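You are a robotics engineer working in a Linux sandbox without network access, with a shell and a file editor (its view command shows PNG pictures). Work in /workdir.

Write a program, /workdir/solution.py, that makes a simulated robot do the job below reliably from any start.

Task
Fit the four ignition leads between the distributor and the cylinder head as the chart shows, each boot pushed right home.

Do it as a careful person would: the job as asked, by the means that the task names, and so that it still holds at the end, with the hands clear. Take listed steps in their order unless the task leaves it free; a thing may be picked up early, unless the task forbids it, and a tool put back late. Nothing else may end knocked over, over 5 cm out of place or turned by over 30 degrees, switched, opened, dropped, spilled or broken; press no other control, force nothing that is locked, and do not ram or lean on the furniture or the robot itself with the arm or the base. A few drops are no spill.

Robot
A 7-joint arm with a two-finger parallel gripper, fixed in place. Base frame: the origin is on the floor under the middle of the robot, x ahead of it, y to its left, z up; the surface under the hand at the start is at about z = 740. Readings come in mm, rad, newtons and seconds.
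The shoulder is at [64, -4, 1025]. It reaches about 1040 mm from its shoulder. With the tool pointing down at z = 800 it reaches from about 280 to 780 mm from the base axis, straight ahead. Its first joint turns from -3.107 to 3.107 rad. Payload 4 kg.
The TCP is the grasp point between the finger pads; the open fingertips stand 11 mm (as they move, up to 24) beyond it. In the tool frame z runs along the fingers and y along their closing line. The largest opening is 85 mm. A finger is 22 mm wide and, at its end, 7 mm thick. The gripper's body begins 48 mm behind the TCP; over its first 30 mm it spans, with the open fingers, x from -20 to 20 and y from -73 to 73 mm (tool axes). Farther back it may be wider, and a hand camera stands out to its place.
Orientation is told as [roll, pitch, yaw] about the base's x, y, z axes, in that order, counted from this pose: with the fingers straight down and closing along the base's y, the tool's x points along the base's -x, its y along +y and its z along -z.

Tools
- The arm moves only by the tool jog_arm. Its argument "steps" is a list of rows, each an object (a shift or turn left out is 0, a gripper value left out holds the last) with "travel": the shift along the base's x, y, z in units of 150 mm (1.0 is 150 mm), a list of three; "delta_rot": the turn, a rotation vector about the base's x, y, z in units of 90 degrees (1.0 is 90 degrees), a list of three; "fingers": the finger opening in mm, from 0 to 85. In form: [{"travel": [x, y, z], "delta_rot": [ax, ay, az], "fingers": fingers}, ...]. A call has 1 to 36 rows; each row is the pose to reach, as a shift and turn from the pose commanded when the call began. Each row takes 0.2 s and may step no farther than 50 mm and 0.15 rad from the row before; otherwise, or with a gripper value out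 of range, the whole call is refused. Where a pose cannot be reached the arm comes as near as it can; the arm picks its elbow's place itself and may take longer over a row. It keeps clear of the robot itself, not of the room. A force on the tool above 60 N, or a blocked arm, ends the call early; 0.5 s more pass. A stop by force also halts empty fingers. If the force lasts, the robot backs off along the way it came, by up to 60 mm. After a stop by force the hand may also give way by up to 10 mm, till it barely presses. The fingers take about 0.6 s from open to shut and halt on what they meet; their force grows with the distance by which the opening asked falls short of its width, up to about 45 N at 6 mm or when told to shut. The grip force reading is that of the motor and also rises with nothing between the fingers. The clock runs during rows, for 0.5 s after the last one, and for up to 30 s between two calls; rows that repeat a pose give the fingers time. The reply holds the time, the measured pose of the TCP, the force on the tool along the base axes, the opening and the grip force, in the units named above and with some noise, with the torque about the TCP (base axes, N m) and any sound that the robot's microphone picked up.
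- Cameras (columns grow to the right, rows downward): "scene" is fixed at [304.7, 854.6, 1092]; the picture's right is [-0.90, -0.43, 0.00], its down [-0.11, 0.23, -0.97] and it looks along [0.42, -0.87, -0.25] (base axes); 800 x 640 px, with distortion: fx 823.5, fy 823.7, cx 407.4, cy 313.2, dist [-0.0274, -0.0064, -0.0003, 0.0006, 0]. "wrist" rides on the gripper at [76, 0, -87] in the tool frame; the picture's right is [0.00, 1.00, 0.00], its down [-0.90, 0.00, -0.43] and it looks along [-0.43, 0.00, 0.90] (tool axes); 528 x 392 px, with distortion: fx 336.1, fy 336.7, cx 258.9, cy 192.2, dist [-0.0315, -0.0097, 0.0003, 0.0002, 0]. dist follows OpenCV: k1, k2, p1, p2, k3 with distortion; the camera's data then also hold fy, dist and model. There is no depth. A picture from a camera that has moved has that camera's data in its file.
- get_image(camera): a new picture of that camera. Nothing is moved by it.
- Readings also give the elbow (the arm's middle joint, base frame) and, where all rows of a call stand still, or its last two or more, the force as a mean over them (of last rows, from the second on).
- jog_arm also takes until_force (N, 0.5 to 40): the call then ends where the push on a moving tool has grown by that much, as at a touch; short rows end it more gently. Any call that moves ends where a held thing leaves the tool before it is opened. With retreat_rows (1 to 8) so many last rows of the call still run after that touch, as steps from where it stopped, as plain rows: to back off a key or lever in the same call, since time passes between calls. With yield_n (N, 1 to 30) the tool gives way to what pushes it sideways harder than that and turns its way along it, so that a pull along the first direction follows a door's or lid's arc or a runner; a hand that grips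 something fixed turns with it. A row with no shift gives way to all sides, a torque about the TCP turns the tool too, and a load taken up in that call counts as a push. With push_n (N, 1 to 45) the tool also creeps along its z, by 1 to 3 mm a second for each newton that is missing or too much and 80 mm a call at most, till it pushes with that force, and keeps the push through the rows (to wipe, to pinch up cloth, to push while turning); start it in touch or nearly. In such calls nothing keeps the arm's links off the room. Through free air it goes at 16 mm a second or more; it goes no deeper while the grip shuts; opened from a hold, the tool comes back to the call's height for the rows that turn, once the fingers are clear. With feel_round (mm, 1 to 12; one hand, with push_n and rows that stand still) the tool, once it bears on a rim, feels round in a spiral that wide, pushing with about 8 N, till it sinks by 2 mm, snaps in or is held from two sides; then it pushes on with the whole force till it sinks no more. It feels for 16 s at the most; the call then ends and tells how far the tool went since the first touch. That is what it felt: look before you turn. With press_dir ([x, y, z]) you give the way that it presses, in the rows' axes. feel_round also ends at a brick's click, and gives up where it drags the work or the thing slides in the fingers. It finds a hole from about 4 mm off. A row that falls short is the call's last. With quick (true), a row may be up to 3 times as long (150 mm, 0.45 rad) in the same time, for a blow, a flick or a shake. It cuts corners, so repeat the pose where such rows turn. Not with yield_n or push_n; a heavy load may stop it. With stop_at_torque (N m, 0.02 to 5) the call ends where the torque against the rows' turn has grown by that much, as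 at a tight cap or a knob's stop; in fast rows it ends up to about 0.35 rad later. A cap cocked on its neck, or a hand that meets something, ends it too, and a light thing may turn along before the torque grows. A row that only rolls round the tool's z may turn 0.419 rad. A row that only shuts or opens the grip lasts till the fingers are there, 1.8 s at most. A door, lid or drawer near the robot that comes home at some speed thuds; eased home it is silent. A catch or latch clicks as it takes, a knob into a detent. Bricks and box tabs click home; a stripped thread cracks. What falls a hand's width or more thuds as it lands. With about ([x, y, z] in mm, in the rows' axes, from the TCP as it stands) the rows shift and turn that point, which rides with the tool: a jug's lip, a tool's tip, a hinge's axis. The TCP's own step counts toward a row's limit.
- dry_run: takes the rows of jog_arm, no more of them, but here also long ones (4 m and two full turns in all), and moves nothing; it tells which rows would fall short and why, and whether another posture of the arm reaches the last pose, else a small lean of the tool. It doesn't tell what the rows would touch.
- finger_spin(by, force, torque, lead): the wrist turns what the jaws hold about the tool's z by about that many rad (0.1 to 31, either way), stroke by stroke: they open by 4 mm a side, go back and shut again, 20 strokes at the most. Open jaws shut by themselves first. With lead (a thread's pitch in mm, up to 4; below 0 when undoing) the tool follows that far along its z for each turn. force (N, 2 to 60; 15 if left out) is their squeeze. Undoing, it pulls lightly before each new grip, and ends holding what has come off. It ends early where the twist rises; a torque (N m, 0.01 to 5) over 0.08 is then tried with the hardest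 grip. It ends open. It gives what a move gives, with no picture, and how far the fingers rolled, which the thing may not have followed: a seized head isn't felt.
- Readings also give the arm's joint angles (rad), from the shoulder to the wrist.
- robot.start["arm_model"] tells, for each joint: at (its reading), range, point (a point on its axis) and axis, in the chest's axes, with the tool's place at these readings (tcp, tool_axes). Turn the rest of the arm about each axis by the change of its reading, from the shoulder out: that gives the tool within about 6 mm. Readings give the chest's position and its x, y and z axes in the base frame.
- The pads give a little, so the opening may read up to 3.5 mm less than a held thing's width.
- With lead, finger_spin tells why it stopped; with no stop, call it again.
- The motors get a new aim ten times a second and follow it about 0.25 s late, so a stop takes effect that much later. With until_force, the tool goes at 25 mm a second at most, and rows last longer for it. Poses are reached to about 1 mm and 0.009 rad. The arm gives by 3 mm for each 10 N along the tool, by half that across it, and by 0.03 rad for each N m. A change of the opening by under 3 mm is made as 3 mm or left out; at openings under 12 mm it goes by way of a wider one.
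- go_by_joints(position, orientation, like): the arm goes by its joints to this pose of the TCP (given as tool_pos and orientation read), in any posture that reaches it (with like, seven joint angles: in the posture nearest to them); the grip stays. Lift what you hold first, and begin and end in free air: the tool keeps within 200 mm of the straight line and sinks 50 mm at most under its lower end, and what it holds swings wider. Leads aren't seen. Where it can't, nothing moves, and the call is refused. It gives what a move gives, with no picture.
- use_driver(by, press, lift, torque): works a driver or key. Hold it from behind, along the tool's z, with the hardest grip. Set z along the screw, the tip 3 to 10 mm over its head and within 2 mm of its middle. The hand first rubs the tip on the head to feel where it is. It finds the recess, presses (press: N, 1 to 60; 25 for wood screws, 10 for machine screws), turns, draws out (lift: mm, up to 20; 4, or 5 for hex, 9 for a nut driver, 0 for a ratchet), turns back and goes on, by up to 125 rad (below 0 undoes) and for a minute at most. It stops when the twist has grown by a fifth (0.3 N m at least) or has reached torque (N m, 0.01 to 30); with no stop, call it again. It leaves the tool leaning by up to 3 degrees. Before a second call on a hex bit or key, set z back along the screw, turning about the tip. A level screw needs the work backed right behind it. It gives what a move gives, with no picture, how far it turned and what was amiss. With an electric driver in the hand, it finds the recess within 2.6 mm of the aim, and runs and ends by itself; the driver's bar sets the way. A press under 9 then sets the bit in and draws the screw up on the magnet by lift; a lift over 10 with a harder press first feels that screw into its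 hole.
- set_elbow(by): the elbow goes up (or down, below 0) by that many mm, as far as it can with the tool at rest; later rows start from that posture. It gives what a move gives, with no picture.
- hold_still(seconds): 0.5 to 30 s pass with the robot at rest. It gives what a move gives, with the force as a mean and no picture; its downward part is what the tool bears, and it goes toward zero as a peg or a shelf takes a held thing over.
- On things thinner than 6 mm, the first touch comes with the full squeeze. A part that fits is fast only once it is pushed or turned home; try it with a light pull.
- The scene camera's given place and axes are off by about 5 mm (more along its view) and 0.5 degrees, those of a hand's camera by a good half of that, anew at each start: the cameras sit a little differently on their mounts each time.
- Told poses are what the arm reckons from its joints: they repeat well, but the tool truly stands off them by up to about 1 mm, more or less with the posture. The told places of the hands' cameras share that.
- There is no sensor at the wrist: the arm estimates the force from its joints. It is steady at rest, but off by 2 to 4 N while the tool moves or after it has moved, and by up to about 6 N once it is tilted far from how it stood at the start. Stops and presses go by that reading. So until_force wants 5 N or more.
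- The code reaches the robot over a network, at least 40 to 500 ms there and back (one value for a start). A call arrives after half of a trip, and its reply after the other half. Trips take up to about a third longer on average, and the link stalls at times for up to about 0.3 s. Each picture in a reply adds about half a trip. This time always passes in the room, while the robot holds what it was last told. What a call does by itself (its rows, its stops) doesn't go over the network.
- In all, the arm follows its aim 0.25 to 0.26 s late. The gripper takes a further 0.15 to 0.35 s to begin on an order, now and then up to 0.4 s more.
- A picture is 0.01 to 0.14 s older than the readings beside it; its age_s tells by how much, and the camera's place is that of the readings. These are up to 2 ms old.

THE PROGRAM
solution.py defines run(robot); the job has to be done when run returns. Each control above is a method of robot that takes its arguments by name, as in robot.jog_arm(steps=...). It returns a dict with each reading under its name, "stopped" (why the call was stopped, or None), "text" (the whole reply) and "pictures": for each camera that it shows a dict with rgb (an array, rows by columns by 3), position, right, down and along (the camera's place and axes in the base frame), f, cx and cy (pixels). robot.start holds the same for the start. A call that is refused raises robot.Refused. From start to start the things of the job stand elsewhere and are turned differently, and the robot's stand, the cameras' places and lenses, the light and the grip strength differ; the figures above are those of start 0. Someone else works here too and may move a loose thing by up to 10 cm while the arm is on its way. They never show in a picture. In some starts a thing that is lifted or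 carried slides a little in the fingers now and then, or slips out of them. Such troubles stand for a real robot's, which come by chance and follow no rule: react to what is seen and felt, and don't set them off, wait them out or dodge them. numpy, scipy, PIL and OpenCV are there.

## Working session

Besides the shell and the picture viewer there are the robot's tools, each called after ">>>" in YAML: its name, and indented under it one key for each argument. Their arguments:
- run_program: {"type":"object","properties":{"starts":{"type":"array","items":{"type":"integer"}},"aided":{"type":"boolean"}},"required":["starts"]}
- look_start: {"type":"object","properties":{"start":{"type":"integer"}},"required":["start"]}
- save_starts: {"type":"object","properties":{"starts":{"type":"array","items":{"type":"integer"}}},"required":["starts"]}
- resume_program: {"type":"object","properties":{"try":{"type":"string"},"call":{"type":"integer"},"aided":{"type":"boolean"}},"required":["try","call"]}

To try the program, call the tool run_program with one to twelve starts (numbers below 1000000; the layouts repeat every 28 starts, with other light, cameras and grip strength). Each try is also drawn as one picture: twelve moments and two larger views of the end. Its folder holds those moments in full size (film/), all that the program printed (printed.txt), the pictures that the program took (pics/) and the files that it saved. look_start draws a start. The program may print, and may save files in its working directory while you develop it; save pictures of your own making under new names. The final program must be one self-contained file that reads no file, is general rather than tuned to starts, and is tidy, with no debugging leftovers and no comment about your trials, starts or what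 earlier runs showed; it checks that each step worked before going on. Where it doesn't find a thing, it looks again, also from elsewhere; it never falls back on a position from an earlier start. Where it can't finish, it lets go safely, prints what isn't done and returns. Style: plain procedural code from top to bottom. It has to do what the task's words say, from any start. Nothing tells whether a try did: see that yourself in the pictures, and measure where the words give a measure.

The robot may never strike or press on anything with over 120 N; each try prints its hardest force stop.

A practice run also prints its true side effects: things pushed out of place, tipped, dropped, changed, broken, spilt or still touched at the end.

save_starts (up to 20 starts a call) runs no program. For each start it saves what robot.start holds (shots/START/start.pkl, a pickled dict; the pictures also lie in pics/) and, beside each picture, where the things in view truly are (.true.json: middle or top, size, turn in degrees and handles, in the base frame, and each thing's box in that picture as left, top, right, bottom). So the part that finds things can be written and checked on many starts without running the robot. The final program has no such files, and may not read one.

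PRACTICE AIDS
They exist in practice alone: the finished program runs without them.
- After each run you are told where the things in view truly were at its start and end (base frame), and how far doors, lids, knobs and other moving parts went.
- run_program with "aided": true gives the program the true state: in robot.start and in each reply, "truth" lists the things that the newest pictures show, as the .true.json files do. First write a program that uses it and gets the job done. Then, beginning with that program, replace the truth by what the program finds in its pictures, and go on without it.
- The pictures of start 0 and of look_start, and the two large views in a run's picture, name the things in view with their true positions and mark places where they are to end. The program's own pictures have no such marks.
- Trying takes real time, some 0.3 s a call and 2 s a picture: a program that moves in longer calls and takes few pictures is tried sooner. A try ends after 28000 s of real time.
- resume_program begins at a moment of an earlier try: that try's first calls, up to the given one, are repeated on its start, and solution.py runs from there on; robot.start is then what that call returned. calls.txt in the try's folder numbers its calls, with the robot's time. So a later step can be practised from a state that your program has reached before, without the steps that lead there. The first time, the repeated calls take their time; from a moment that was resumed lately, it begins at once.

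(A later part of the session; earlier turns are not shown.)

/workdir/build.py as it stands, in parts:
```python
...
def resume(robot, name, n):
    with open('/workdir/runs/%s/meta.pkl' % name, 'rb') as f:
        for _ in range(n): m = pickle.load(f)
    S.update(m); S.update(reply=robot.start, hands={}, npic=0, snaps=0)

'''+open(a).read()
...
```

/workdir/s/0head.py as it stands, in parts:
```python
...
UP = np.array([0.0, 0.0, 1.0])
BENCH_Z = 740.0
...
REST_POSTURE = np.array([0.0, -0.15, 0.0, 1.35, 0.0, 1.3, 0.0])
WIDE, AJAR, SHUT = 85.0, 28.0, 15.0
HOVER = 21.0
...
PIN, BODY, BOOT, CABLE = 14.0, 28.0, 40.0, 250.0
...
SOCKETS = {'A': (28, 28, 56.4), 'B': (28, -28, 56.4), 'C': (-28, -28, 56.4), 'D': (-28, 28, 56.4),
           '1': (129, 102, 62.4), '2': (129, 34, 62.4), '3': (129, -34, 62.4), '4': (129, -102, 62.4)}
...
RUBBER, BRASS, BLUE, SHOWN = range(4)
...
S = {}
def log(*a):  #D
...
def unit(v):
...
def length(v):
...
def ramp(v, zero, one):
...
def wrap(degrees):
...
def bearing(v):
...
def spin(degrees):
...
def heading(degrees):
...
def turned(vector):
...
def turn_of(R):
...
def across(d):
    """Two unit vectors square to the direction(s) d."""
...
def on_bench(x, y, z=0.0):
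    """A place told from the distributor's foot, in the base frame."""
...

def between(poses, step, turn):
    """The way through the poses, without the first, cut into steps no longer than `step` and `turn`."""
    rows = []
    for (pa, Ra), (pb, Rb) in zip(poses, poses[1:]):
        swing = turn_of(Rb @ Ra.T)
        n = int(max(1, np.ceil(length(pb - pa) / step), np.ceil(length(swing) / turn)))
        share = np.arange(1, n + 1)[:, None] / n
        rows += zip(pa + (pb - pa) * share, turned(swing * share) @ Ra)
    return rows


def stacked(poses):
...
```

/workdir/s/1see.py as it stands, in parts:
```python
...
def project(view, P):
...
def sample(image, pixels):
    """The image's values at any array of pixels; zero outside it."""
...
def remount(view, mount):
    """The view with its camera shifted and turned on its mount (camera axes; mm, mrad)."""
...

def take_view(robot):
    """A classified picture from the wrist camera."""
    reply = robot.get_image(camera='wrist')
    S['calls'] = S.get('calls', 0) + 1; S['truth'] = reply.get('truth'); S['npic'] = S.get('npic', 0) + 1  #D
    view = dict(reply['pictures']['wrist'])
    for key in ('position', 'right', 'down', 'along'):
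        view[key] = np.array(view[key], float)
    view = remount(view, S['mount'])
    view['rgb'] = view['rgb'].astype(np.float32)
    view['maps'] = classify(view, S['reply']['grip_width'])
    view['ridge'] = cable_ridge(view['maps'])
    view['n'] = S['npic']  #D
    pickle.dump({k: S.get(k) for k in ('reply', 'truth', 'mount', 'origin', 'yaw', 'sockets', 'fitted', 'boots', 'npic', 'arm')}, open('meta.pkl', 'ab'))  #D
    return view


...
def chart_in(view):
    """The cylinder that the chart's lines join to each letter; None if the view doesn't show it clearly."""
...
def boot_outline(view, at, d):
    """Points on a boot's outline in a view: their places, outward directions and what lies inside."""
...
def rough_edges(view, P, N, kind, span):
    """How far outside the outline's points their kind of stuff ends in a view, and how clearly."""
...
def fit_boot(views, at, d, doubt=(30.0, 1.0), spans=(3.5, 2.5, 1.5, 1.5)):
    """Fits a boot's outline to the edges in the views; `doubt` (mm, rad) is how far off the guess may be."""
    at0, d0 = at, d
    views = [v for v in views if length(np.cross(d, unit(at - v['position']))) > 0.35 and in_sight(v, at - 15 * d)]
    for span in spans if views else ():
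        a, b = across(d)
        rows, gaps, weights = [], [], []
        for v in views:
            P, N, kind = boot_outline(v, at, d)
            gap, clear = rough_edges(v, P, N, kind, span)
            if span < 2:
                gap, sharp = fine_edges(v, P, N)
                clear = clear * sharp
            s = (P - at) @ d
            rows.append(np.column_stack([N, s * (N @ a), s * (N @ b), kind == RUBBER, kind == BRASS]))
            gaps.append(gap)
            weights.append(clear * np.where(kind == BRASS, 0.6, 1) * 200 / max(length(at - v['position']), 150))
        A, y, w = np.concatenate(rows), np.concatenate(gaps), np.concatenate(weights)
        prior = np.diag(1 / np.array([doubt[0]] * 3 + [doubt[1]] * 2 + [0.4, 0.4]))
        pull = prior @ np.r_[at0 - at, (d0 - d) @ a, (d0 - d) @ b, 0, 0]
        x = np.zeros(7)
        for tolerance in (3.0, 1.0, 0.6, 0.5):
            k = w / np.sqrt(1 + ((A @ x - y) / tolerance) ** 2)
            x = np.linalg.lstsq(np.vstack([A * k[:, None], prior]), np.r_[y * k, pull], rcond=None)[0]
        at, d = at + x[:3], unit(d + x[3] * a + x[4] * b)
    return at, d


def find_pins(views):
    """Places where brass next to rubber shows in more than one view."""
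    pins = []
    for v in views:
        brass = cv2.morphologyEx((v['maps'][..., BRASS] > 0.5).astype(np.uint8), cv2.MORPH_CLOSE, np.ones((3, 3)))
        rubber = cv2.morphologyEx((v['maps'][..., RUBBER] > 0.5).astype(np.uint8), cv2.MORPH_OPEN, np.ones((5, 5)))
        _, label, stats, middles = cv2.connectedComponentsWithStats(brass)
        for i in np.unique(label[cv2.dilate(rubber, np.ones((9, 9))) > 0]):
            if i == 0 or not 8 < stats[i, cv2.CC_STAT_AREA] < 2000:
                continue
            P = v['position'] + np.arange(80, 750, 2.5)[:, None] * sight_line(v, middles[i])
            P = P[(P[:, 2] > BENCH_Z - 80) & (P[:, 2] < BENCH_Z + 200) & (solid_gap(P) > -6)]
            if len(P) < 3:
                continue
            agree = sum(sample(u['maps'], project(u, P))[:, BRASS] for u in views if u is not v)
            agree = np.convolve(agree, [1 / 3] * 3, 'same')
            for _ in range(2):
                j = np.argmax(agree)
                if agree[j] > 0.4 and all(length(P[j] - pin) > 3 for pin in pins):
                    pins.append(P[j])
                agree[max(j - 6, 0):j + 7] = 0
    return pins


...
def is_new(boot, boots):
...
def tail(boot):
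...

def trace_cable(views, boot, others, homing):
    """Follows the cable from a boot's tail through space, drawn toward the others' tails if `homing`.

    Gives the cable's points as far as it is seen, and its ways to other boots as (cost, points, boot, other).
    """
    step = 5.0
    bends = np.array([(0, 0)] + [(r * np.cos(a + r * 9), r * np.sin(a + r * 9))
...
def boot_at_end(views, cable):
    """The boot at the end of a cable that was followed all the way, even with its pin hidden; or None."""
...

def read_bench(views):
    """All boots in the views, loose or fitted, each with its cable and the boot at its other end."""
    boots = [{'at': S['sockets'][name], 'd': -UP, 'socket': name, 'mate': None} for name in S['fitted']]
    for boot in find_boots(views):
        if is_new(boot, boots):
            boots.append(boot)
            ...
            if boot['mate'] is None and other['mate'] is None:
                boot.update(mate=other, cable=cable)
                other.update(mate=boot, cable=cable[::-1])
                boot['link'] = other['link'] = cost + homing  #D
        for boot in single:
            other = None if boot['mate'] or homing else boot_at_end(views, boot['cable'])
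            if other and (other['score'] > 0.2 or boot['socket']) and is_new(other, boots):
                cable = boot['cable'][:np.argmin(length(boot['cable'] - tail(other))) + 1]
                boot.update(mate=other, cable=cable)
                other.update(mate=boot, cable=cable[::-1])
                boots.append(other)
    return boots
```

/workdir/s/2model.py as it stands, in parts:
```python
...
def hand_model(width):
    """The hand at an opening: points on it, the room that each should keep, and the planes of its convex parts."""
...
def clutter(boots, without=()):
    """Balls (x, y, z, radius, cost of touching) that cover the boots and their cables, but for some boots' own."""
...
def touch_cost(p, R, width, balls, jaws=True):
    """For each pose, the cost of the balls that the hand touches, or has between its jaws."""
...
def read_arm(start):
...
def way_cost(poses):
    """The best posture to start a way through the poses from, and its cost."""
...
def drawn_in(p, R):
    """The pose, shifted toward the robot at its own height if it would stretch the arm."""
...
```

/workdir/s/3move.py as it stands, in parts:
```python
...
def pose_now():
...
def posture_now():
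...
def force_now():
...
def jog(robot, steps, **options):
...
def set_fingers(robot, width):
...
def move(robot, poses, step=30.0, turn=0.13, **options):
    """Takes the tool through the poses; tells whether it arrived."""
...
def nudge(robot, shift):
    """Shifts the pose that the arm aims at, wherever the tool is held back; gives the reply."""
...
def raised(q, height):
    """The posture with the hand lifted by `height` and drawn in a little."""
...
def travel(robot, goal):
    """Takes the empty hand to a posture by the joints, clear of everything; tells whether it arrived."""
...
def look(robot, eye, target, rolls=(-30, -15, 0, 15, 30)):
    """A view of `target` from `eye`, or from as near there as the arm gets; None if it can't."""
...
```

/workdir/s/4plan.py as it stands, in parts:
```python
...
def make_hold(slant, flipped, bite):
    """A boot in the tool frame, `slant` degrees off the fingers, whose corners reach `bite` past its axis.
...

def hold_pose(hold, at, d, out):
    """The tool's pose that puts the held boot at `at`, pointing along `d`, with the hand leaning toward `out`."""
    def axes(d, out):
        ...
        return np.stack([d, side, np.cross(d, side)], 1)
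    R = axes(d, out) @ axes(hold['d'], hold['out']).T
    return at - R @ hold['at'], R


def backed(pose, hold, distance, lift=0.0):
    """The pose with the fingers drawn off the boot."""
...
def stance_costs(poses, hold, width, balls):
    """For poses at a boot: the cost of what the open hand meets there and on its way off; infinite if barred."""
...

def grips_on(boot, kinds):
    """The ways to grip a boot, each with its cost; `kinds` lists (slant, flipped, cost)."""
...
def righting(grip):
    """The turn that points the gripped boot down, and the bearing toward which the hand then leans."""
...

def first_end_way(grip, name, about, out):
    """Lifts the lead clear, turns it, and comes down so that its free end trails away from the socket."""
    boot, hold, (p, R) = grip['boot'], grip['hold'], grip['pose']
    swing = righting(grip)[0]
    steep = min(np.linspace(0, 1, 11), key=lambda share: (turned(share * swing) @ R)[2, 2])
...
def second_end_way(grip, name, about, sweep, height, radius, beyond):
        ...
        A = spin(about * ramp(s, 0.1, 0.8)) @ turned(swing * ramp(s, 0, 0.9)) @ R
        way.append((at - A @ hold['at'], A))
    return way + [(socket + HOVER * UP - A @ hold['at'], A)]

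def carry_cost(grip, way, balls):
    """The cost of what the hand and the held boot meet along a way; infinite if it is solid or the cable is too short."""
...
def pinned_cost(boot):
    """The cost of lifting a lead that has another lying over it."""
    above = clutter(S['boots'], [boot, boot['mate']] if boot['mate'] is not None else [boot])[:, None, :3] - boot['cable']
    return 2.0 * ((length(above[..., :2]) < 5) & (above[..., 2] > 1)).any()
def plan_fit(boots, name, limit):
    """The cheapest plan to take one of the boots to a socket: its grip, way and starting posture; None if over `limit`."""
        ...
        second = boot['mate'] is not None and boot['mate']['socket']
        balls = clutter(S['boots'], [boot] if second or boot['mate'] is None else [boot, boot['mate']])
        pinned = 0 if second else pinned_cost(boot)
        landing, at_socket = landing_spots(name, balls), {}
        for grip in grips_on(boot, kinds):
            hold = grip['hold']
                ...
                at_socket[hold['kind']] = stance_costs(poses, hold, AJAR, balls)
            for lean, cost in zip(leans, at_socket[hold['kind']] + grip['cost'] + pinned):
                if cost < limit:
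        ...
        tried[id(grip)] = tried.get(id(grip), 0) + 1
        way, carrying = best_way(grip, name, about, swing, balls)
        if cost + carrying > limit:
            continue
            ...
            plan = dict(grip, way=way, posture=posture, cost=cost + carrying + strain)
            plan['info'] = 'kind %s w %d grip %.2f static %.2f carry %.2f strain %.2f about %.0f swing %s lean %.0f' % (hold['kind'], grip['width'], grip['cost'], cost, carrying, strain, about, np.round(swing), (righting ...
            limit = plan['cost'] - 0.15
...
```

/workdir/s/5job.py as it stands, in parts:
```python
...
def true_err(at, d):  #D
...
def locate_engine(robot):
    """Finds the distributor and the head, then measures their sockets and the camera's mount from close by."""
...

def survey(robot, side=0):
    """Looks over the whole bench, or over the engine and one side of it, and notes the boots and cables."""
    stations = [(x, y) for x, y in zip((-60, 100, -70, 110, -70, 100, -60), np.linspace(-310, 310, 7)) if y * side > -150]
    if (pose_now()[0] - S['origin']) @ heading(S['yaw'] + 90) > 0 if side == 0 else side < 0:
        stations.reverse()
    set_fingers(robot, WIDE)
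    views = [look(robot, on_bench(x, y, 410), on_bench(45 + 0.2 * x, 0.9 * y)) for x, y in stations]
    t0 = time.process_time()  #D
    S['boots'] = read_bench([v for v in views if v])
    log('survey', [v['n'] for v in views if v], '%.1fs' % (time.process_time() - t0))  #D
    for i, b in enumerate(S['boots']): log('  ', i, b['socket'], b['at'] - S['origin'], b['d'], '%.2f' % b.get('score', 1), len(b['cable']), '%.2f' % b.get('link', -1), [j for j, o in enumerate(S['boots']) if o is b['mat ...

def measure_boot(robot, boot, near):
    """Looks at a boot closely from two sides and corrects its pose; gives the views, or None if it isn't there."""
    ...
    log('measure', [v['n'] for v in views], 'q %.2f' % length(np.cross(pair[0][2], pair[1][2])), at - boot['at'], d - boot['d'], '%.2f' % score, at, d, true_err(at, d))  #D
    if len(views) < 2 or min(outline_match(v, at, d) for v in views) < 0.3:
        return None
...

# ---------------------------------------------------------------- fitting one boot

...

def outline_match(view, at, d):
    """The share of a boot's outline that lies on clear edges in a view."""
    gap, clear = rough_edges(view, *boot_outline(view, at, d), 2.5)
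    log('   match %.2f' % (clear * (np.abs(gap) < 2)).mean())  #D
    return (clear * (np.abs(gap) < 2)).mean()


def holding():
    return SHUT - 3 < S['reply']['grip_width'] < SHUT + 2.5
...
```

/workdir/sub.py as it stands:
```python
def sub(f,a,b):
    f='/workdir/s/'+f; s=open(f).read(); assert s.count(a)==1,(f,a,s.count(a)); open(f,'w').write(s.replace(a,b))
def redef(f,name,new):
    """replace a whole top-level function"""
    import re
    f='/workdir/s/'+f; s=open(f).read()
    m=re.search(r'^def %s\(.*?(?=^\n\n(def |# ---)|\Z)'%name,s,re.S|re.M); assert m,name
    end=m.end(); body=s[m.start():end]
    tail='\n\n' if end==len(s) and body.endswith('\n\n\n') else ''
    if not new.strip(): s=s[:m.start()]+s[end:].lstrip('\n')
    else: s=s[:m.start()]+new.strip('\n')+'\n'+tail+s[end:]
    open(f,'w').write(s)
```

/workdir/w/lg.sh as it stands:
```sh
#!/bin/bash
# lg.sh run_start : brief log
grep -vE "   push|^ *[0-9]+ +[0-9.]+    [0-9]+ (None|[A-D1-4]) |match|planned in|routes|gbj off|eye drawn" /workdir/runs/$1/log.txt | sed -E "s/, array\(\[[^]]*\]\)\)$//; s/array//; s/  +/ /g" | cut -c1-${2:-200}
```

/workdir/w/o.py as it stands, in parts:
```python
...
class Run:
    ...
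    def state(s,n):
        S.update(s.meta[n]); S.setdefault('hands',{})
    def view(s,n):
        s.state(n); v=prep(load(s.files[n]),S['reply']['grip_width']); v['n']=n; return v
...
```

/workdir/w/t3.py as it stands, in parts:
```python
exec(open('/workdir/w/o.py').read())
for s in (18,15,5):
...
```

```bash
cd /workdir && cp -r s s_bak1 && cat > /tmp/e.py <<'E'
exec(open('sub.py').read())
# ---- seeing
sub('1see.py','''def read_bench(views):
    """All boots in the views, loose or fitted, each with its cable and the boot at its other end."""
    boots = [{'at': S['sockets'][name], 'd': -UP, 'socket': name, 'mate': None} for name in S['fitted']]
''','''def looks_empty(views, name):
    """Whether the views show that no boot stands in a socket."""
    m = np.array([sample(v['maps'], project(v, S['sockets'][name] + np.outer((10, 16, 22), UP))) for v in views])
    S.setdefault('fill', {})[name] = round(float((m[..., RUBBER] + m[..., BLUE]).sum() / m[..., SHOWN].sum()), 2)  #D
    return (m[..., RUBBER] + m[..., BLUE]).sum() < 0.35 * m[..., SHOWN].sum()


def standing_height(view, name):
    """How far the boot in a socket stands proud of it, from a close view."""
    socket = S['sockets'][name]
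    fits = [fit_boot([view], socket + height * UP, -UP, (2.0, 0.03)) for height in (0, 5)]
    log('   seat', view['n'], [(at - socket, d) for at, d in fits], true_err(socket, -UP))  #D
    at, _ = max(fits, key=lambda fit: outline_match(view, *fit))
    return at[2] - socket[2]


def join(boot, other, cable):
    boot.update(mate=other, cable=cable)
    other.update(mate=boot, cable=cable[::-1])


def read_bench(views):
    """All boots in the views, loose or in a socket, each with its cable and the boot at its other end."""
    boots = [{'at': S['sockets'][name] + height * UP, 'd': -UP, 'socket': name, 'mate': None}
             for name, height in S['plugged'].items()]
''')
sub('1see.py','''                boot.update(mate=other, cable=cable)
                other.update(mate=boot, cable=cable[::-1])
                boot['link']''','''                join(boot, other, cable)
                boot['link']''')
sub('1see.py','''            other = None if boot['mate'] or homing else boot_at_end(views, boot['cable'])
            if other and (other['score'] > 0.2 or boot['socket']) and is_new(other, boots):
                cable = boot['cable'][:np.argmin(length(boot['cable'] - tail(other))) + 1]
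                boot.update(mate=other, cable=cable)
                other.update(mate=boot, cable=cable[::-1])
''','''            if homing or boot['mate'] or S['partner'].get(boot['socket']) in S['plugged']:
                continue
            other = boot_at_end(views, boot['cable'])
            if other and (other['score'] > 0.2 or boot['socket']) and is_new(other, boots):
                join(boot, other, boot['cable'][:np.argmin(length(boot['cable'] - tail(other))) + 1])
''')
sub('1see.py','''def find_pins(views):''','''def outline_match(view, at, d):
    """The share of a boot's outline that lies on clear edges in a view."""
    gap, clear = rough_edges(view, *boot_outline(view, at, d), 2.5)
    log('   match %.2f' % (clear * (np.abs(gap) < 2)).mean())  #D
    return (clear * (np.abs(gap) < 2)).mean()


def find_pins(views):''')
sub('1see.py','''        at, d = at + x[:3], unit(d + x[3] * a + x[4] * b)
    return at, d
''','''        at, d = at + x[:3], unit(d + x[3] * a + x[4] * b)
    sunk = BENCH_Z + 6.5 - at[2]
    return at + sunk * (0 < sunk < 5) * UP, d
''')
redef('5job.py','outline_match','')
# ---- planning
redef('4plan.py','grips_on','''
def grips_on(boot, kinds, bites, balls):
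    """The ways to grip a boot, each with its cost; `kinds` lists (slant, flipped, cost) and `bites` (bite, cost)."""
    at, d = boot['at'], boot['d']
    top = unit(UP - d[2] * d + 1e-6 * across(d)[0])
    own = np.column_stack([boot['cable'], np.tile((2.0, 0.3), (len(boot['cable']), 1))])
    grips = []
    for slant, flipped, dislike in kinds:
        for bite, shallow in bites:
            hold = make_hold(slant, flipped, bite)
            poses = [hold_pose(hold, at, d, turned(d * np.radians(roll)) @ top) for roll in range(-180, 180, 20)]
            for width, narrow in ((AJAR, 0.0), (NARROW, 0.8)):
                costs = stance_costs(poses, hold, width, balls) + touch_cost(*stacked(poses), width, own, jaws=False)
                grips += [{'boot': boot, 'hold': hold, 'pose': pose, 'width': width,
                           'cost': cost + dislike + shallow + narrow + repeat_cost(pose)}
                          for pose, cost in zip(poses, costs) if np.isfinite(cost)]
                poses = [pose for pose, cost in zip(poses, costs) if cost > 0.8]
                if not poses:
                    break
    return grips


def repeat_cost(pose):
    """The cost of gripping where, and as, a grip has just failed."""
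    return sum(1.5 + 1.5 * (length(turn_of(R @ pose[1].T)) < 0.3)
               for p, R in filter(None, S['misses']) if length(p - pose[0]) < 30)
''')
sub('0head.py',"WIDE, AJAR, SHUT = 85.0, 28.0, 15.0","WIDE, AJAR, NARROW, SHUT = 85.0, 28.0, 21.0, 15.0")
sub('4plan.py',"for grip in grips_on(boot, kinds):","for grip in grips_on(boot, kinds, ((11.0, 0.0), (5.8, 0.4), (4.5, 1.5)), clutter(S['boots'], [boot])):")
sub('4plan.py',"pinned = 0 if second else pinned_cost(boot)","awkward = 0 if second else pinned_cost(boot) + 1.5 * (on_side(boot['at']) * SOCKETS[name][1] < 0)")
sub('4plan.py',"grip['cost'] + pinned):","grip['cost'] + awkward):")
sub('0head.py','''def between(poses''','''def on_side(point):
    """How far a point is to the left of the distributor."""
    return (point - S['origin']) @ heading(S['yaw'] + 90)


def between(poses''')
sub('4plan.py',"balls = clutter(S['boots'], [boot] if second or boot['mate'] is None else [boot, boot['mate']])","balls = clutter(S['boots'], [boot] if second else both_ends(boot))")
sub('4plan.py',"clutter(S['boots'], [boot, boot['mate']] if boot['mate'] is not None else [boot])","clutter(S['boots'], both_ends(boot))")
sub('1see.py','''def trace_cable(''','''def both_ends(boot):
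    return [boot, boot['mate']] if boot['mate'] else [boot]


def trace_cable(''')
redef('4plan.py','first_end_way','''
def lifting_stops(boot):
    """The places through which a boot rises till its loose lead hangs free."""
    over = (boot['at'] + boot['cable'].mean(0)) / 2
    return boot['at'] + 30 * UP, boot['at'] + 90 * UP + 0.3 * (over - boot['at']), np.r_[over[:2], BENCH_Z + 300]


def first_end_way(grip, name, about, out):
    """Lifts the lead clear, turns it, and comes down so that its free end trails away from the socket."""
    hold, R, socket = grip['hold'], grip['pose'][1], S['sockets'][name]
    swing = righting(grip)[0]
    steep = min(np.linspace(0, 1, 11), key=lambda share: (turned(share * swing) @ R)[2, 2])
    stops = [(at, share, 0) for at, share in zip(lifting_stops(grip['boot']), (0, 0, steep))]
    stops += [(np.r_[out[:2], BENCH_Z + height], share, about) for height, share in ((300, steep), (270, 1), (125, 1))]
    stops += [(socket + height * UP, 1, about) for height in (45, HOVER)]
    way = [carrying(hold, at, spin(turn) @ turned(share * swing) @ R) for at, share, turn in stops]
    return way[:2] + [drawn_in(*pose) for pose in way[2:5]] + way[5:]
''')
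sub('4plan.py','''def hold_pose(hold, at, d, out):''','''def carrying(hold, at, R):
    """The pose with the tool's axes R that has the held boot at `at`."""
    return at - R @ hold['at'], R


def hold_pose(hold, at, d, out):''')
sub('4plan.py','''    R = axes(d, out) @ axes(hold['d'], hold['out']).T
    return at - R @ hold['at'], R
''','''    return carrying(hold, at, axes(d, out) @ axes(hold['d'], hold['out']).T)
''')
sub('4plan.py','''        way.append((at - A @ hold['at'], A))
    return way + [(socket + HOVER * UP - A @ hold['at'], A)]''','''        way.append(carrying(hold, at, A))
    return way + [carrying(hold, socket + HOVER * UP, A)]''')
sub('4plan.py',"""    boot, hold, (p, R) = grip['boot'], grip['hold'], grip['pose']
    root, socket""","""    boot, hold, R = grip['boot'], grip['hold'], grip['pose'][1]
    root, socket""")
s=open('s/4plan.py').read()
s=s.replace("way, carrying = best_way","way, meeting = best_way").replace("cost + carrying","cost + meeting").replace("cost, carrying, strain","cost, meeting, strain")
s=s.rstrip('\n')+'''


def laying_way(grip, strip, ahead):
    """Lifts a loose lead clear and lays it along the bench at `strip`, the gripped end ahead (1) or behind (-1)."""
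    boot, hold, R = grip['boot'], grip['hold'], grip['pose'][1]
    A = spin(S['yaw'] + 90 - 90 * ahead - bearing(boot['d'])) @ R
    stops = ((200, 300), (200, 235), (30, 70), (0, 12 + 30 * abs(boot['d'][2])))
    way = [carrying(hold, at, R) for at in lifting_stops(boot)]
    way += [carrying(hold, on_bench(75 + ahead * (150 - back) * grip['endward'], strip, z), A) for back, z in stops]
    return way[:2] + [drawn_in(*pose) for pose in way[2:5]] + way[5:]


def plan_shift(boots):
    """The cheapest plan to take a loose lead by a boot or its cable and lay it out beside the engine; or None."""
    kinds = [(slant, flipped, 0.0) for slant in (70, 90) for flipped in (False, True)]
    options = []
    for boot in boots:
        line = np.concatenate([boot['at'] - np.outer(np.arange(0, BOOT, 5), boot['d']), boot['cable']])
        line[:, 2] = np.where(np.abs(line[:, 2] - BENCH_Z) < 6, BENCH_Z + 3, line[:, 2])
        balls = clutter(S['boots'], both_ends(boot))
        strips = {}
        for strip in (-310, -240, 240, 310):
            spots = np.linspace(on_bench(-90, strip), on_bench(240, strip), 12)
            room = length(spots[:, None, :2] - balls[:, :2]).min(initial=99)
            strips[strip] = 3 * ramp(room, 60, 15) + abs(strip - on_side(boot['at'])) / 200 + pinned_cost(boot)
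        for i in [3] + list(range(12, min(len(line) - 2, 34), 4)):
            d = unit(line[i - 2] - line[i + 2])
            bites = ((11.0, 0.0), (5.8, 0.3)) if i == 3 else ((8.0, 0.6), (2.0, 1.2))
            for grip in grips_on(dict(boot, at=line[i] + 14.5 * d, d=d), kinds, bites, balls):
                grip['endward'] = 1 - i / 36
                for ahead in (1, -1):
                    turn = abs(wrap(S['yaw'] + 90 - 90 * ahead - bearing(d)))
                    options += [(grip['cost'] + i / 20 + turn / 120 + cost, strip, ahead, grip, balls)
                                for strip, cost in strips.items()]
    options.sort(key=lambda option: option[0])
    plan, limit = None, 25
    for cost, strip, ahead, grip, balls in options[:150]:
        if cost < limit:
            way = laying_way(grip, strip, ahead)
            cost += carry_cost(grip, way, balls)
        if cost < limit:
            posture, strain = way_cost([backed(grip['pose'], grip['hold'], 45, 35), grip['pose']] + way)
            if cost + strain < limit:
                plan, limit = dict(grip, way=way, posture=posture), cost + strain - 0.3
                plan['info'] = (grip['hold']['kind'], grip['endward'], grip['cost'], cost, strain, strip, ahead)  #D
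    log('shift plan', len(options), plan and (plan['info'], plan['boot']['at'], plan['posture']))  #D
    return plan


'''
open('s/4plan.py','w').write(s)
# ---- job
s=open('s/5job.py').read()
s=s[:s.index('# ---------------------------------------------------------------- fitting one boot')]+'''# ---------------------------------------------------------------- handling a lead

def close_on(robot, plan, pose):
    """Feels its way to the gripping pose, down to the bench if that is near, and shuts the fingers there."""
    hold = plan['hold']
    gap = (pose[0] + hand_model(plan['width'])[0] @ pose[1].T)[:, 2].min() - BENCH_Z
    deep = backed(pose, hold, 0, -gap - 0.8) if -2 < gap < 2.5 else pose
    if move(robot, [backed(pose, hold, 3)], step=5, until_force=8) and move(robot, [deep] * 2):
        log('at', pose_now()[0] - pose[0], force_now())  #D
        set_fingers(robot, 0)
        log('shut', S['reply']['grip_width'], S['reply']['gripper_force'], pose_now()[0] - pose[0], force_now())  #D


def approach(robot, plan):
    """Brings the open fingers to just short of the planned grip; tells whether they arrived."""
    set_fingers(robot, plan['width'])
    stops = [backed(plan['pose'], plan['hold'], distance) for distance in (45, 22)]
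    return travel(robot, plan['posture']) and move(robot, stops, step=15)


def holding():
    return SHUT - 3 < S['reply']['grip_width'] < SHUT + 2.5


def pick(robot, plan, views):
    """Grips the planned boot after a last look at it; gives its place in the hand, or None."""
    boot, hold = plan['boot'], plan['hold']
    view = take_view(robot)
    at, d = fit_boot(views + [view], boot['at'], boot['d'], (3.0, 0.1), (2.5, 1.5))
    log('pre', view['n'], at - boot['at'], d - boot['d'], true_err(at, d))  #D
    if outline_match(view, at, d) > 0.35:
        close_on(robot, plan, hold_pose(hold, at, d, plan['pose'][1] @ hold['out']))
    p, R = pose_now()
    return dict(hold, at=(at - p) @ R * (1, 0, 1), d=unit(d @ R * (1, 0, 1))) if holding() else None


def rise(robot):
    travel(robot, raised(posture_now(), max(BENCH_Z + 270 - pose_now()[0][2], 10)))


def let_go(robot, hold, width=AJAR):
    """Opens the fingers, draws them off the boot and lifts the hand clear; gives a close view of what it left."""
    pose = pose_now()
    set_fingers(robot, width)
    move(robot, [backed(pose, hold, 25)], step=8)
    view = take_view(robot)
    move(robot, [backed(pose, hold, 45), backed(pose, hold, 45, 70)], step=15)
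    rise(robot)
    return view


def put_back(robot, plan):
    """Retraces the planned way with whatever is still held, and lets go where it was picked."""
    rows = between([backed(plan['pose'], plan['hold'], 0, 3)] * 2 + plan['way'], 16, 0.1)
    (p, R), (here, axes) = stacked(rows), pose_now()
    nearest = np.argmin(length(p - here) + 100 * length(turn_of(R @ axes.T)))
    if S['reply']['grip_width'] > 2:
        move(robot, rows[nearest::-1])
    if S['reply']['grip_width'] > 2:
        let_go(robot, plan['hold'], plan['width'])
    else:
        rise(robot)


def shift_lead(robot, boots):
    """Lays a loose lead out beside the engine, where its boots are easy to take."""
    plan = plan_shift(boots)
    S['misses'].append(plan and plan['pose'])
    if not plan or not approach(robot, plan):
        return rise(robot)
    take_view(robot)  #D
    close_on(robot, plan, plan['pose'])
    if not 2 < S['reply']['grip_width'] < SHUT + 2.5:
        let_go(robot, plan['hold'], plan['width'])
    elif move(robot, plan['way'], step=16, turn=0.1):
        let_go(robot, plan['hold'])
    else:
        put_back(robot, plan)


# ---------------------------------------------------------------- pushing a boot home

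def seen_in_hand(robot, hold):
    """The held boot's shoulder and direction in the tool frame, as a fresh view shows them."""
    view = take_view(robot)
    p, R = pose_now()
    at, d = fit_boot([view], p + R @ hold['at'], R @ hold['d'], (3.0, 0.03), (5.0, 3.0, 1.5))
    log('hand', view['n'], (at - p) @ R - hold['at'], d @ R - hold['d'], S['reply']['grip_width'], true_err(p + R @ hold['at'], R @ hold['d']))  #D
    return (at - p) @ R, d @ R


def after_sliding(robot, hold):
    """The hold, corrected by how far the boot is seen to have slid in the fingers."""
    at, d = seen_in_hand(robot, hold)
    if length(at - hold['seen'][0]) < 1:
        return hold
    return dict(hold, at=hold['at'] + at - hold['seen'][0], d=unit(hold['d'] + d - hold['seen'][1]), seen=(at, d))


def shoulder_height(hold, name):
    p, R = pose_now()
    return (p + R @ hold['at'] - S['sockets'][name])[2]


def ease_off(robot, rest):
    """Takes the load off the held boot."""
    for _ in range(6):
        push = force_now() - rest
        if length(push) < 4:
            break
        nudge(robot, np.clip(push * (0.2, 0.2, 0.4), -10, 10))


def wiggle(robot):
    """Rocks the held boot once round, so that its pin doesn't bind."""
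    circle = [1.3 * heading(angle) for angle in range(0, 361, 45)] + [np.zeros(3)] * 2
    jog(robot, [{'travel': (shift / 150).tolist()} for shift in circle])


def press(robot, hold, name, rest):
    """Pushes the boot straight down, giving way sideways; tells whether it went 'home', met the 'rim' or 'stuck'."""
    snaps, outcome = S['snaps'], 'stuck'
    push = shift = np.zeros(3)
    for _ in range(30):
        shift = np.r_[0.2 * push[:2] + 0.5 * shift[:2], -3.0] if push[2] > 2 else -3.0 * UP
        stopped = nudge(robot, shift)['stopped']
        push, height = force_now() - rest, shoulder_height(hold, name)
        log('   push', shift, push, 'sh', pose_now()[0] + pose_now()[1] @ hold['at'] - S['sockets'][name], S['reply']['grip_width'])  #D
        if push[2] > 20 and height > 9.5:
            outcome = 'rim'
        elif push[2] > S.get('wig', 30) and S['snaps'] == snaps:
            wiggle(robot)
            log('   push wiggled', force_now() - rest, 'sh', pose_now()[0] + pose_now()[1] @ hold['at'] - S['sockets'][name])  #D
        if outcome == 'rim' or S['snaps'] > snaps or push[2] > S.get('most', 49) or height < -6 or stopped:
            break
    if S['snaps'] > snaps and push[2] < 40:
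        nudge(robot, -2 * UP)
    ease_off(robot, rest)
    log('press', name, 'home' if S['snaps'] > snaps else outcome, force_now() - rest)  #D
    return 'home' if S['snaps'] > snaps else outcome


def tipped(hold, degrees):
    """The hold with the boot turned between the pads, its pin toward the hand."""
    swing = turned(np.radians(degrees) * unit(np.cross(hold['d'], hold['out'])))
    return dict(hold, at=hold['at'] + BODY / 2 * (swing @ hold['d'] - hold['d']), d=swing @ hold['d'])


def plug_in(robot, hold, name):
    """Sets the held boot over its socket and presses it in, trying round the spot if it meets the rim."""
    socket, lean = S['sockets'][name], unit(pose_now()[1] @ hold['out'] * (1, 1, 0))
    for tilt, aside in ((0, 0), (4.5, 0), (-4.5, 0), (0, 2), (0, -2), (9, 0), (-9, 0), (14, 0), (-14, 0)):
        hold = after_sliding(robot, hold)
        guess = tipped(hold, tilt)
        hover = hold_pose(guess, socket + aside * np.cross(UP, lean) + HOVER * UP, -UP, lean)
        if not (move(robot, [hover] * 2, step=6) and holding()):
            break
        nudge(robot, -3 * UP)
        rest = force_now()
        outcome = press(robot, guess, name, rest)
        if outcome == 'stuck' and holding():
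            fresh = make_hold(*hold['kind'][:2], 9.0)
            set_fingers(robot, NARROW)
            move(robot, [hold_pose(fresh, socket + 5 * UP, -UP, lean)] * 2, step=6)
            set_fingers(robot, 0)
            outcome = press(robot, fresh, name, rest) if holding() else 'stuck'
        if outcome != 'rim':
            return outcome
        move(robot, [hover] * 2, step=6)
    return 'rim'


# ---------------------------------------------------------------- the job

def boots_for(name):
    """The boots that may go into a socket: the one that stands in it, its lead's free end, or else any loose lead's."""
    root = S['partner'][name]
    if name in S['plugged']:
        boots = [b for b in S['boots'] if b['socket'] == name]
    else:
        boots = [b for b in S['boots'] if not b['socket']]
    return [b for b in boots if (b['mate'] and b['mate']['socket']) == (root if root in S['plugged'] else None)]


def fit_end(robot, name):
    """One try to fit a boot in a socket; a loose lead that lies awkwardly is only laid out for the next try."""
    boots = boots_for(name)
    loose = not {name, S['partner'][name]} & set(S['plugged'])
    limit = min(6 + 4 * len(S['misses']), 16) if loose else 14
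    plan = plan_fit(boots, name, limit)
    if loose and not plan:
        return shift_lead(robot, boots)
    miss = plan and plan['pose']
    views = plan and measure_boot(robot, plan['boot'], plan['posture'])
    plan = views and plan_fit([plan['boot']], name, limit + 3)
    S['misses'].append(plan['pose'] if plan else miss)
    if not plan or not approach(robot, plan):
        return rise(robot)
    hold = pick(robot, plan, views)
    if not hold:
        return let_go(robot, plan['hold'], plan['width'])
    hold['seen'] = seen_in_hand(robot, hold)
    S['plugged'].pop(name, None)
    arrived = move(robot, plan['way'], step=16, turn=0.1)
    robot.get_image(camera='scene'); S['calls'] += 1  #D
    outcome = plug_in(robot, hold, name) if arrived and holding() else 'rim'
    if outcome == 'rim':
        return put_back(robot, plan)
    height = standing_height(let_go(robot, hold), name)
    log('seated', name, outcome, height)  #D
    robot.get_image(camera='scene'); S['calls'] += 1  #D
    S['misses'].clear()
    S['plugged'][name] = max(height, 0)
    if outcome == 'home' and height < 3.5:
        S['plugged'][name] = 0
        S['home'].add(name)


def fit_lead(robot, letter):
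    """Fits the lead from a distributor socket to its cylinder, one end after the other, in up to ten tries."""
    ends = (letter, S['partner'][letter])
    S['misses'].clear()
    for _ in range(10):
        if S['home'].issuperset(ends):
            break
        survey(robot, np.sign(SOCKETS[letter][1]) if letter in S['home'] and not S['misses'] else 0)
        if len(S['misses']) >= 3 and len(S['home'].intersection(ends)) == 1:
            # The free end is out of reach: the fitted end is taken out and the lead laid anew.
            S['home'].difference_update(ends)
        name = min(ends, key=lambda end: (end in S['home'], end not in S['plugged']))
        log('=====', name, len(S['misses']))  #D
        fit_end(robot, name)


def run(robot):
    S.update(reply=robot.start, arm=read_arm(robot.start), mount=np.zeros(6), hands={}, snaps=0,
             boots=[], plugged={}, home=set(), misses=[])
    if not locate_engine(robot):
        print('Not done: the distributor and the cylinder head were not found; no lead is fitted.')
        return
    chart = read_chart(robot)
    if not chart:
        print('Not done: the chart could not be read; no lead is fitted.')
        return
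    S['partner'] = {**chart, **{digit: letter for letter, digit in chart.items()}}
    for _ in range(3):
        for letter in 'ADBC':
            fit_lead(robot, letter)
        survey(robot)
        if len(S['home']) == len(SOCKETS):
            break
    for letter, digit in sorted(chart.items()):
        print(f'Lead {letter}-{digit} is fitted.' if S['home'] >= {letter, digit} else f'Not done: lead {letter}-{digit}.')
'''
open('s/5job.py','w').write(s)
sub('5job.py','''def survey(robot, side=0):
    """Looks over the whole bench, or over the engine and one side of it, and notes the boots and cables."""
    stations = [(x, y) for x, y in zip((-60, 100, -70, 110, -70, 100, -60), np.linspace(-310, 310, 7)) if y * side > -150]
    if (pose_now()[0] - S['origin']) @ heading(S['yaw'] + 90) > 0 if side == 0 else side < 0:
''','''def read_chart(robot):
    """The chart as the scene camera shows it, or else the wrist camera from one of several places; or None."""
    chart = chart_in(as_view(robot.start['pictures']['scene']))
    for eye in ((0, 0, 420), (0, 150, 400), (0, -150, 400), (-40, 0, 380)):
        view = None if chart else look(robot, on_bench(*eye), on_bench(284, 0, 170), range(0, 360, 30))
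        chart = chart or view and chart_in(view)
    return chart


def survey(robot, side=0):
    """Looks over the whole bench, or over the engine and one side of it, and notes the boots and cables."""
    zigzag = 20 - 85 * (-1) ** (np.arange(7) + len(S['misses']))
    stations = [(x, y) for x, y in zip(zigzag, np.linspace(-310, 310, 7)) if y * side > -150]
    if on_side(pose_now()[0]) > 0 if side == 0 else side < 0:
''')
sub('5job.py','''    t0 = time.process_time()  #D
    S['boots'] = read_bench([v for v in views if v])
    log('survey', [v['n'] for v in views if v], '%.1fs' % (time.process_time() - t0))  #D
''','''    views = [v for v in views if v]
    t0 = time.process_time()  #D
    for name in SOCKETS:
        if looks_empty(views, name):
            S['plugged'].pop(name, None)
            S['home'].discard(name)
    S['boots'] = read_bench(views)
    log('survey', [v['n'] for v in views], '%.1fs' % (time.process_time() - t0), list(S['fill'].values()))  #D
''')
sub('1see.py','''def take_view(robot):''','''def as_view(picture):
    view = dict(picture, rgb=picture['rgb'].astype(np.float32))
    view.update({key: np.array(view[key], float) for key in ('position', 'right', 'down', 'along')})
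    return view


def take_view(robot):''')
sub('1see.py','''    view = dict(reply['pictures']['wrist'])
    for key in ('position', 'right', 'down', 'along'):
        view[key] = np.array(view[key], float)
    view = remount(view, S['mount'])
    view['rgb'] = view['rgb'].astype(np.float32)
''','''    view = remount(as_view(reply['pictures']['wrist']), S['mount'])
''')
sub('1see.py',"'sockets', 'fitted', 'boots'","'sockets', 'plugged', 'home', 'misses', 'partner', 'boots'")
E
python3 /tmp/e.py; python3 - <<'E'
s=open('/workdir/w/o.py').read()
s=s.replace("S.update(s.meta[n]); S.setdefault('hands',{})","""S.update(s.meta[n]); S.setdefault('hands',{})
        if 'fitted' in s.meta[n]: S.update(plugged=dict.fromkeys(S['fitted'],0),home=set(S['fitted']),misses=[],partner=dict(zip('ABCD1342','1342ABCD')))""")
open('/workdir/w/o.py','w').write(s)
s=open('/workdir/build.py').read()
s=s.replace("npic=0, snaps=0)","""npic=0, snaps=0)
    if 'fitted' in m: S.update(plugged=dict.fromkeys(S['fitted'],0),home=set(S['fitted']),misses=[],partner=dict(zip('ABCD1342','1342ABCD')))""")
open('/workdir/build.py','w').write(s)
E
cat > w/t1.py <<'E'
exec(open('/workdir/w/o.py').read())
import re
for run in ('010_start15','010_start18','010_start0','010_start2'):
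    r=Run(run); e=[];f=[]
    for l in open(r.dir+'/log.txt'):
        m=re.search(r'survey (\[.*\])',l)
        if m:
            views=[r.view(n) for n in eval(m[1])]
            for n in SOCKETS: looks_empty(views,n); (f if n in S['plugged'] else e).append(S['fill'][n])
    print(run,'empty',sorted(e)[-4:],'full',sorted(f)[:4])
    if run[-2:] in('15','18'):
        S['boots']=read_bench(views); t=time.time(); plan_fit(boots_for('C'),'C',6); plan_shift(boots_for('C')); print(time.time()-t)
E
python3 w/t1.py
```

```text
010_start15 empty [0.22, 0.25, 0.25, 0.32] full [0.8, 0.81, 0.82, 0.84]
plan C 72 0 None
shift plan 232 (((90, False, 5.8), 0.9166666666666666, np.float64(0.3), np.float64(1.0430181782335828), np.float64(0.07448037705930531), 240, -1), array([562.44, 253.05, 746.51]), array([ 0.14,  0.89, -0.63,  1.31,  0.56,  1.1 ,  2.07]))
0.8499951362609863
010_start18 empty [0.28, 0.28, 0.32, 0.4] full [0.76, 0.8, 0.86, 0.87]
plan C 26 0 None
shift plan 368 (((70, False, 8.0), 0.5555555555555556, np.float64(0.6), np.float64(1.794460039846384), np.float64(0.08899007985547984), 240, -1), array([521.23,  59.8 , 742.94]), array([-0.41,  0.84, -0.92,  1.65,  0.74,  1.06,  2.47]))
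0.9192731380462646
010_start0 empty [0.33, 0.33, 0.49, 0.59] full [0.78, 0.84, 0.85, 0.85]
010_start2 empty [0.23, 0.24, 0.25, 0.25] full [0.65, 0.72, 0.75, 0.76]
```

```bash
cd /workdir && cat > /tmp/e.py <<'E'
exec(open('sub.py').read())
sub('1see.py',"< 0.35 * m[..., SHOWN].sum()","< 0.45 * m[..., SHOWN].sum()")
sub('5job.py','''        if len(S['misses']) >= 3 and len(S['home'].intersection(ends)) == 1:
            # The free end is out of reach: the fitted end is taken out and the lead laid anew.
            S['home'].difference_update(ends)
        name = min(ends, key=lambda end: (end in S['home'], end not in S['plugged']))
''','''        name, other = sorted(ends, key=lambda end: (end in S['home'], end not in S['plugged']))
        if len(S['misses']) % 4 == 3 and other in S['plugged'] and name not in S['plugged']:
            # The free end can't be had: the fitted end is taken out, so that the lead is laid anew.
            name = other
''')
sub('5job.py','''    S['plugged'].pop(name, None)
    arrived''','''    note_empty(name)
    arrived''')
sub('5job.py','''            S['plugged'].pop(name, None)
            S['home'].discard(name)
''','''            note_empty(name)
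''')
sub('5job.py','''def survey(robot''','''def note_empty(name):
    S['plugged'].pop(name, None)
    S['home'].discard(name)


def survey(robot''')
sub('5job.py','''    outcome = plug_in(robot, hold, name) if arrived and holding() else 'rim'
''','''    if S['reply']['grip_width'] < 2:
        S['misses'].pop()
    outcome = plug_in(robot, hold, name) if arrived and holding() else 'rim'
''')
E
python3 /tmp/e.py; cat > w/x1.py <<'E'
def run(robot):
    resume(robot,'010_start15',77)
    fit_lead(robot,'C')
    print(S['home'])
E
python3 build.py w/x1.py
```

```text
1534 lines
```

>>> resume_program:
  try: "010_start15"
  call: 414
  aided: true

```text
start 15: the program ran to its end; ended at 1069 s after 146 calls; force stops 0; side effects: none; picture: runs/014_start15/film.png
truly, at the start (base frame, mm): ignition lead middle [714.0, 238.0, 753.0]; ignition lead boot middle [579.0, 273.0, 747.0], turned 65.0 degrees; ignition lead boot middle [819.0, 162.0, 747.0], turned 64.0 degrees; ignition lead middle [686.0, 282.0, 744.0]; ignition lead boot middle [570.0, 216.0, 747.0], turned 109.0 degrees; ignition lead boot middle [819.0, 303.0, 747.0], turned 109.0 degrees; ignition lead middle [695.0, -40.0, 749.0]; ignition lead boot middle [557.0, -41.0, 748.0], turned 101.0 degrees; ignition lead boot middle [816.0, 11.0, 748.0], turned 99.0 degrees; ignition lead middle [645.0, -216.0, 744.0]; ignition lead boot middle [524.0, -158.0, 747.0], turned 75.0 degrees; ignition lead boot middle [779.0, -227.0, 747.0], turned 75.0 degrees
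truly, at the end (base frame, mm): ignition lead middle [635.0, 25.0, 868.0]; ignition lead boot middle [724.0, 8.0, 815.0], turned 113.0 degrees; ignition lead boot middle [567.0, 82.0, 809.0], turned 176.0 degrees; ignition lead middle [658.0, 60.0, 880.0]; ignition lead boot middle [724.0, 76.0, 815.0], turned 97.0 degrees; ignition lead boot middle [622.0, 82.0, 809.0], turned -116.0 degrees; ignition lead middle [651.0, 126.0, 849.0]; ignition lead boot middle [567.0, 138.0, 809.0], turned 124.0 degrees; ignition lead boot middle [724.0, 144.0, 815.0], turned -5.0 degrees; ignition lead middle [693.0, 147.0, 866.0]; ignition lead boot middle [725.0, 212.0, 815.0], turned -96.0 degrees; ignition lead boot middle [624.0, 137.0, 809.0], turned -127.0 degrees; leaflet middle [996.0, -160.0, 873.0], turned 90.0 degrees
{'4', '3', '1', 'A', 'D', 'C', 'B', '2'}
```

```bash
cd /workdir; w/lg.sh 014_start15 190 | sed 's/np.float64//g'
```

```text
 15 788.9 survey [1, 2, 3, 4, 5, 6, 7] 4.0s [0.93, 0.96, 0.16, 0.88, 0.96, 0.78, 0.95, 0.04]
 15 788.9 ===== C 0
 15 788.9 plan C 72 0 None
 15 788.9 shift plan 176 (((90, False, 5.8), 0.9166666666666666, (0.3), (1.0425940172857213), (0.07470065866791611), 240, -1), ([562.38, 252.86, 746.51])
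 21 811.1 at [ 0.82 -0.65 -1.09] [-0.3 1.7 2.4]
 22 813.0 shut 14.8 44.5 [ 0.72 -0.05 -0.59] [0.2 3.4 2.9]
 44 865.7 survey [10, 11, 12, 13, 14, 15, 16] 2.9s [0.97, 0.93, 0.37, 1.0, 0.9, 0.85, 0.95, 0.22]
 44 865.7 ===== C 1
 44 865.7 plan C 206 4 ('kind (35, False, 5.8) w 28 grip 0.40 static 2.24 carry 0.00 strain 0.17 about -175 swing [563. 25. 740.] lean 165', ([809.96, 281.12, 746.89])
 54 897.0 measure [17, 18] q 0.70 [-0.44 0.46 0.78] [ 0.01 0.02 -0. ] 0.96 [809.51 281.58 747.67] [ 0.95 -0.32 0. ] ERR [ 0.18 -0.31 -0.35] tilt 90/90 yaw 72/71.0
 54 897.0 plan C 96 7 ('kind (55, False, 5.8) w 28 grip 0.70 static 2.60 carry 0.00 strain 0.15 about 168 swing [584. 31. 740.] lean 150', ([809.51, 281.58, 747.67])
 59 912.0 pre 19 [-0.1 0.13 -0.18] [-0. -0. -0.01] ERR [ 0.1 -0.12 -0.37] tilt 89/90 yaw 71/71.0
 61 915.6 at [-0.23 0.84 -2.25] [0.7 0.4 3.3]
 62 917.1 shut 15.1 44.5 [-0.13 -0.36 -2.05] [ 0.6 -0.7 4.7]
 63 917.1 hand 20 [0.17 0.04 0.1 ] [ 0. 0. -0.] 15.1 ERR [-0.04 0.47 -0.37] tilt 89/90 yaw 71/70.0
 66 936.9 short [ 0.25 1.15 -2.12] [-0.01 0. -0. ] [ 0.08 1.04 -0.9 2.16 1.9 1.61 0.43]
 68 936.9 hand 21 [-0.37 -0.01 -0.22] [ 0. -0. -0.] 15.1 ERR [-0.58 0.13 -0.81] tilt 0/1 yaw 171/177.0
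 81 955.4 jog: None snap [-0.4 -1.8 25.7]
 86 962.2 press C home [3.1 0.3 0.5]
 91 970.1 seat 22 [(([-0.45, -0.73, -0.09]), array([ 0.01, 0.01, -1. ])), (array([-0.95, -0.5 , 0.24]), array([ 0.01, 0.01, -1. ]))] ERR [-0.01 1.11 0.25] tilt 0/1 yaw 90/176.0
 91 970.1 seated C home -0.08851254727142077
104 993.6 survey [23, 24, 25, 26, 27] 3.1s [0.93, 0.97, 0.87, 0.9, 0.99, 0.88, 0.97, 0.07]
104 993.6 ===== 4 0
104 993.6 plan 4 2213 39 ('kind (25, False, 11.0) w 28 grip 0.16 static 0.39 carry 0.06 strain 0.28 about 87 swing 75.0 lean 270', ([ 526.07, -143.96, 753.19])
108 1007.9 measure [28, 29] q 0.81 [-0.24 -0.28 -0.04] [-0. -0.01 0.01] 0.86 [ 525.84 -144.25 753.15] [-0.08 -0.57 -0.82] ERR [-0.15 0.19 -0.24] tilt 35/36 yaw 172/21.0
108 1007.9 plan 4 2361 41 ('kind (25, False, 11.0) w 28 grip 0.16 static 0.39 carry 0.06 strain 0.30 about 88 swing 75.0 lean 270', ([ 525.84, -144.25, 753.15])
113 1020.3 pre 30 [-0.17 -0.23 -0.03] [-0. -0. 0.] ERR [-0.25 0.01 -0.31] tilt 36/36 yaw 172/21.0
115 1024.0 at [ 0.5 -0.3 -0.1] [-1.5 0.1 2. ]
116 1025.5 shut 14.8 45.2 [ 0.5 -0.2 -0.1] [-1.5 0.2 2.1]
117 1025.5 hand 31 [0.07 0.1 0.05] [ 0.01 0. -0. ] 14.8 ERR [-0.24 -0.12 -0.22] tilt 36/36 yaw 172/21.0
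120 1032.3 hand 32 [0.15 0.07 0.09] [-0. 0. 0.] 14.8 ERR [-0.3 0.97 -0.11] tilt 0/0 yaw 0/114.0
134 1052.2 jog: None snap [ 2. 1.7 24.7]
140 1060.3 press 4 home [ 2. 0.8 -0.5]
145 1068.1 seat 33 [(([0.62, 0.01, 0.03]), array([ 0.01, 0. , -1. ])), (array([ 0.55, -1.52, 2.65]), array([ 0.01, 0. , -1. ]))] ERR [-0.43 -0.43 0.21] tilt 0/0 yaw 90/113.0
145 1068.1 seated 4 home 0.02939704534833254
```

```bash
cd /workdir && grep -n " 865.7\| 836\| 83[0-9]\.\| 84[0-9]\." runs/014_start15/calls.txt | head -12; cat > w/x1.py <<'E'
def run(robot):
    resume(robot,'014_start15',17)
    S['most']=14
    fit_end(robot,'C')
    S['most']=49
    survey(robot); fit_end(robot,'C')
    S['most']=14
    survey(robot,-1); fit_end(robot,'4')
    S['most']=49
    fit_lead(robot,'C')
    print(S['home'])
E
python3 build.py w/x1.py
```

```text
442:442 830.2 s jog_arm
443:443 832.0 s go_by_joints
444:444 833.9 s jog_arm
445:445 841.9 s go_by_joints
446:446 842.3 s get_image
447:447 846.6 s go_by_joints
448:448 847.0 s get_image
457:457 865.7 s go_by_joints
1541 lines
```

>>> resume_program:
  try: "014_start15"
  call: 457
  aided: true

```text
start 15: the program ran to its end; ended at 1293 s after 225 calls; force stops 0; side effects: none; picture: runs/015_start15/film.png
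truly, at the start (base frame, mm): ignition lead middle [714.0, 238.0, 753.0]; ignition lead boot middle [579.0, 273.0, 747.0], turned 65.0 degrees; ignition lead boot middle [819.0, 162.0, 747.0], turned 64.0 degrees; ignition lead middle [686.0, 282.0, 744.0]; ignition lead boot middle [570.0, 216.0, 747.0], turned 109.0 degrees; ignition lead boot middle [819.0, 303.0, 747.0], turned 109.0 degrees; ignition lead middle [695.0, -40.0, 749.0]; ignition lead boot middle [557.0, -41.0, 748.0], turned 101.0 degrees; ignition lead boot middle [816.0, 11.0, 748.0], turned 99.0 degrees; ignition lead middle [645.0, -216.0, 744.0]; ignition lead boot middle [524.0, -158.0, 747.0], turned 75.0 degrees; ignition lead boot middle [779.0, -227.0, 747.0], turned 75.0 degrees
truly, at the end (base frame, mm): ignition lead middle [634.0, 26.0, 866.0]; ignition lead boot middle [724.0, 7.0, 815.0], turned 90.0 degrees; ignition lead boot middle [567.0, 82.0, 809.0], turned 174.0 degrees; ignition lead middle [658.0, 60.0, 880.0]; ignition lead boot middle [724.0, 76.0, 815.0], turned 97.0 degrees; ignition lead boot middle [622.0, 82.0, 809.0], turned -116.0 degrees; ignition lead middle [651.0, 126.0, 849.0]; ignition lead boot middle [567.0, 138.0, 809.0], turned 124.0 degrees; ignition lead boot middle [724.0, 144.0, 815.0], turned -5.0 degrees; ignition lead middle [693.0, 147.0, 866.0]; ignition lead boot middle [725.0, 212.0, 815.0], turned -96.0 degrees; ignition lead boot middle [624.0, 137.0, 809.0], turned -127.0 degrees; leaflet middle [996.0, -160.0, 873.0], turned 90.0 degrees
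{'C', '3', '4', '1', 'B', '2', 'A', 'D'}
```

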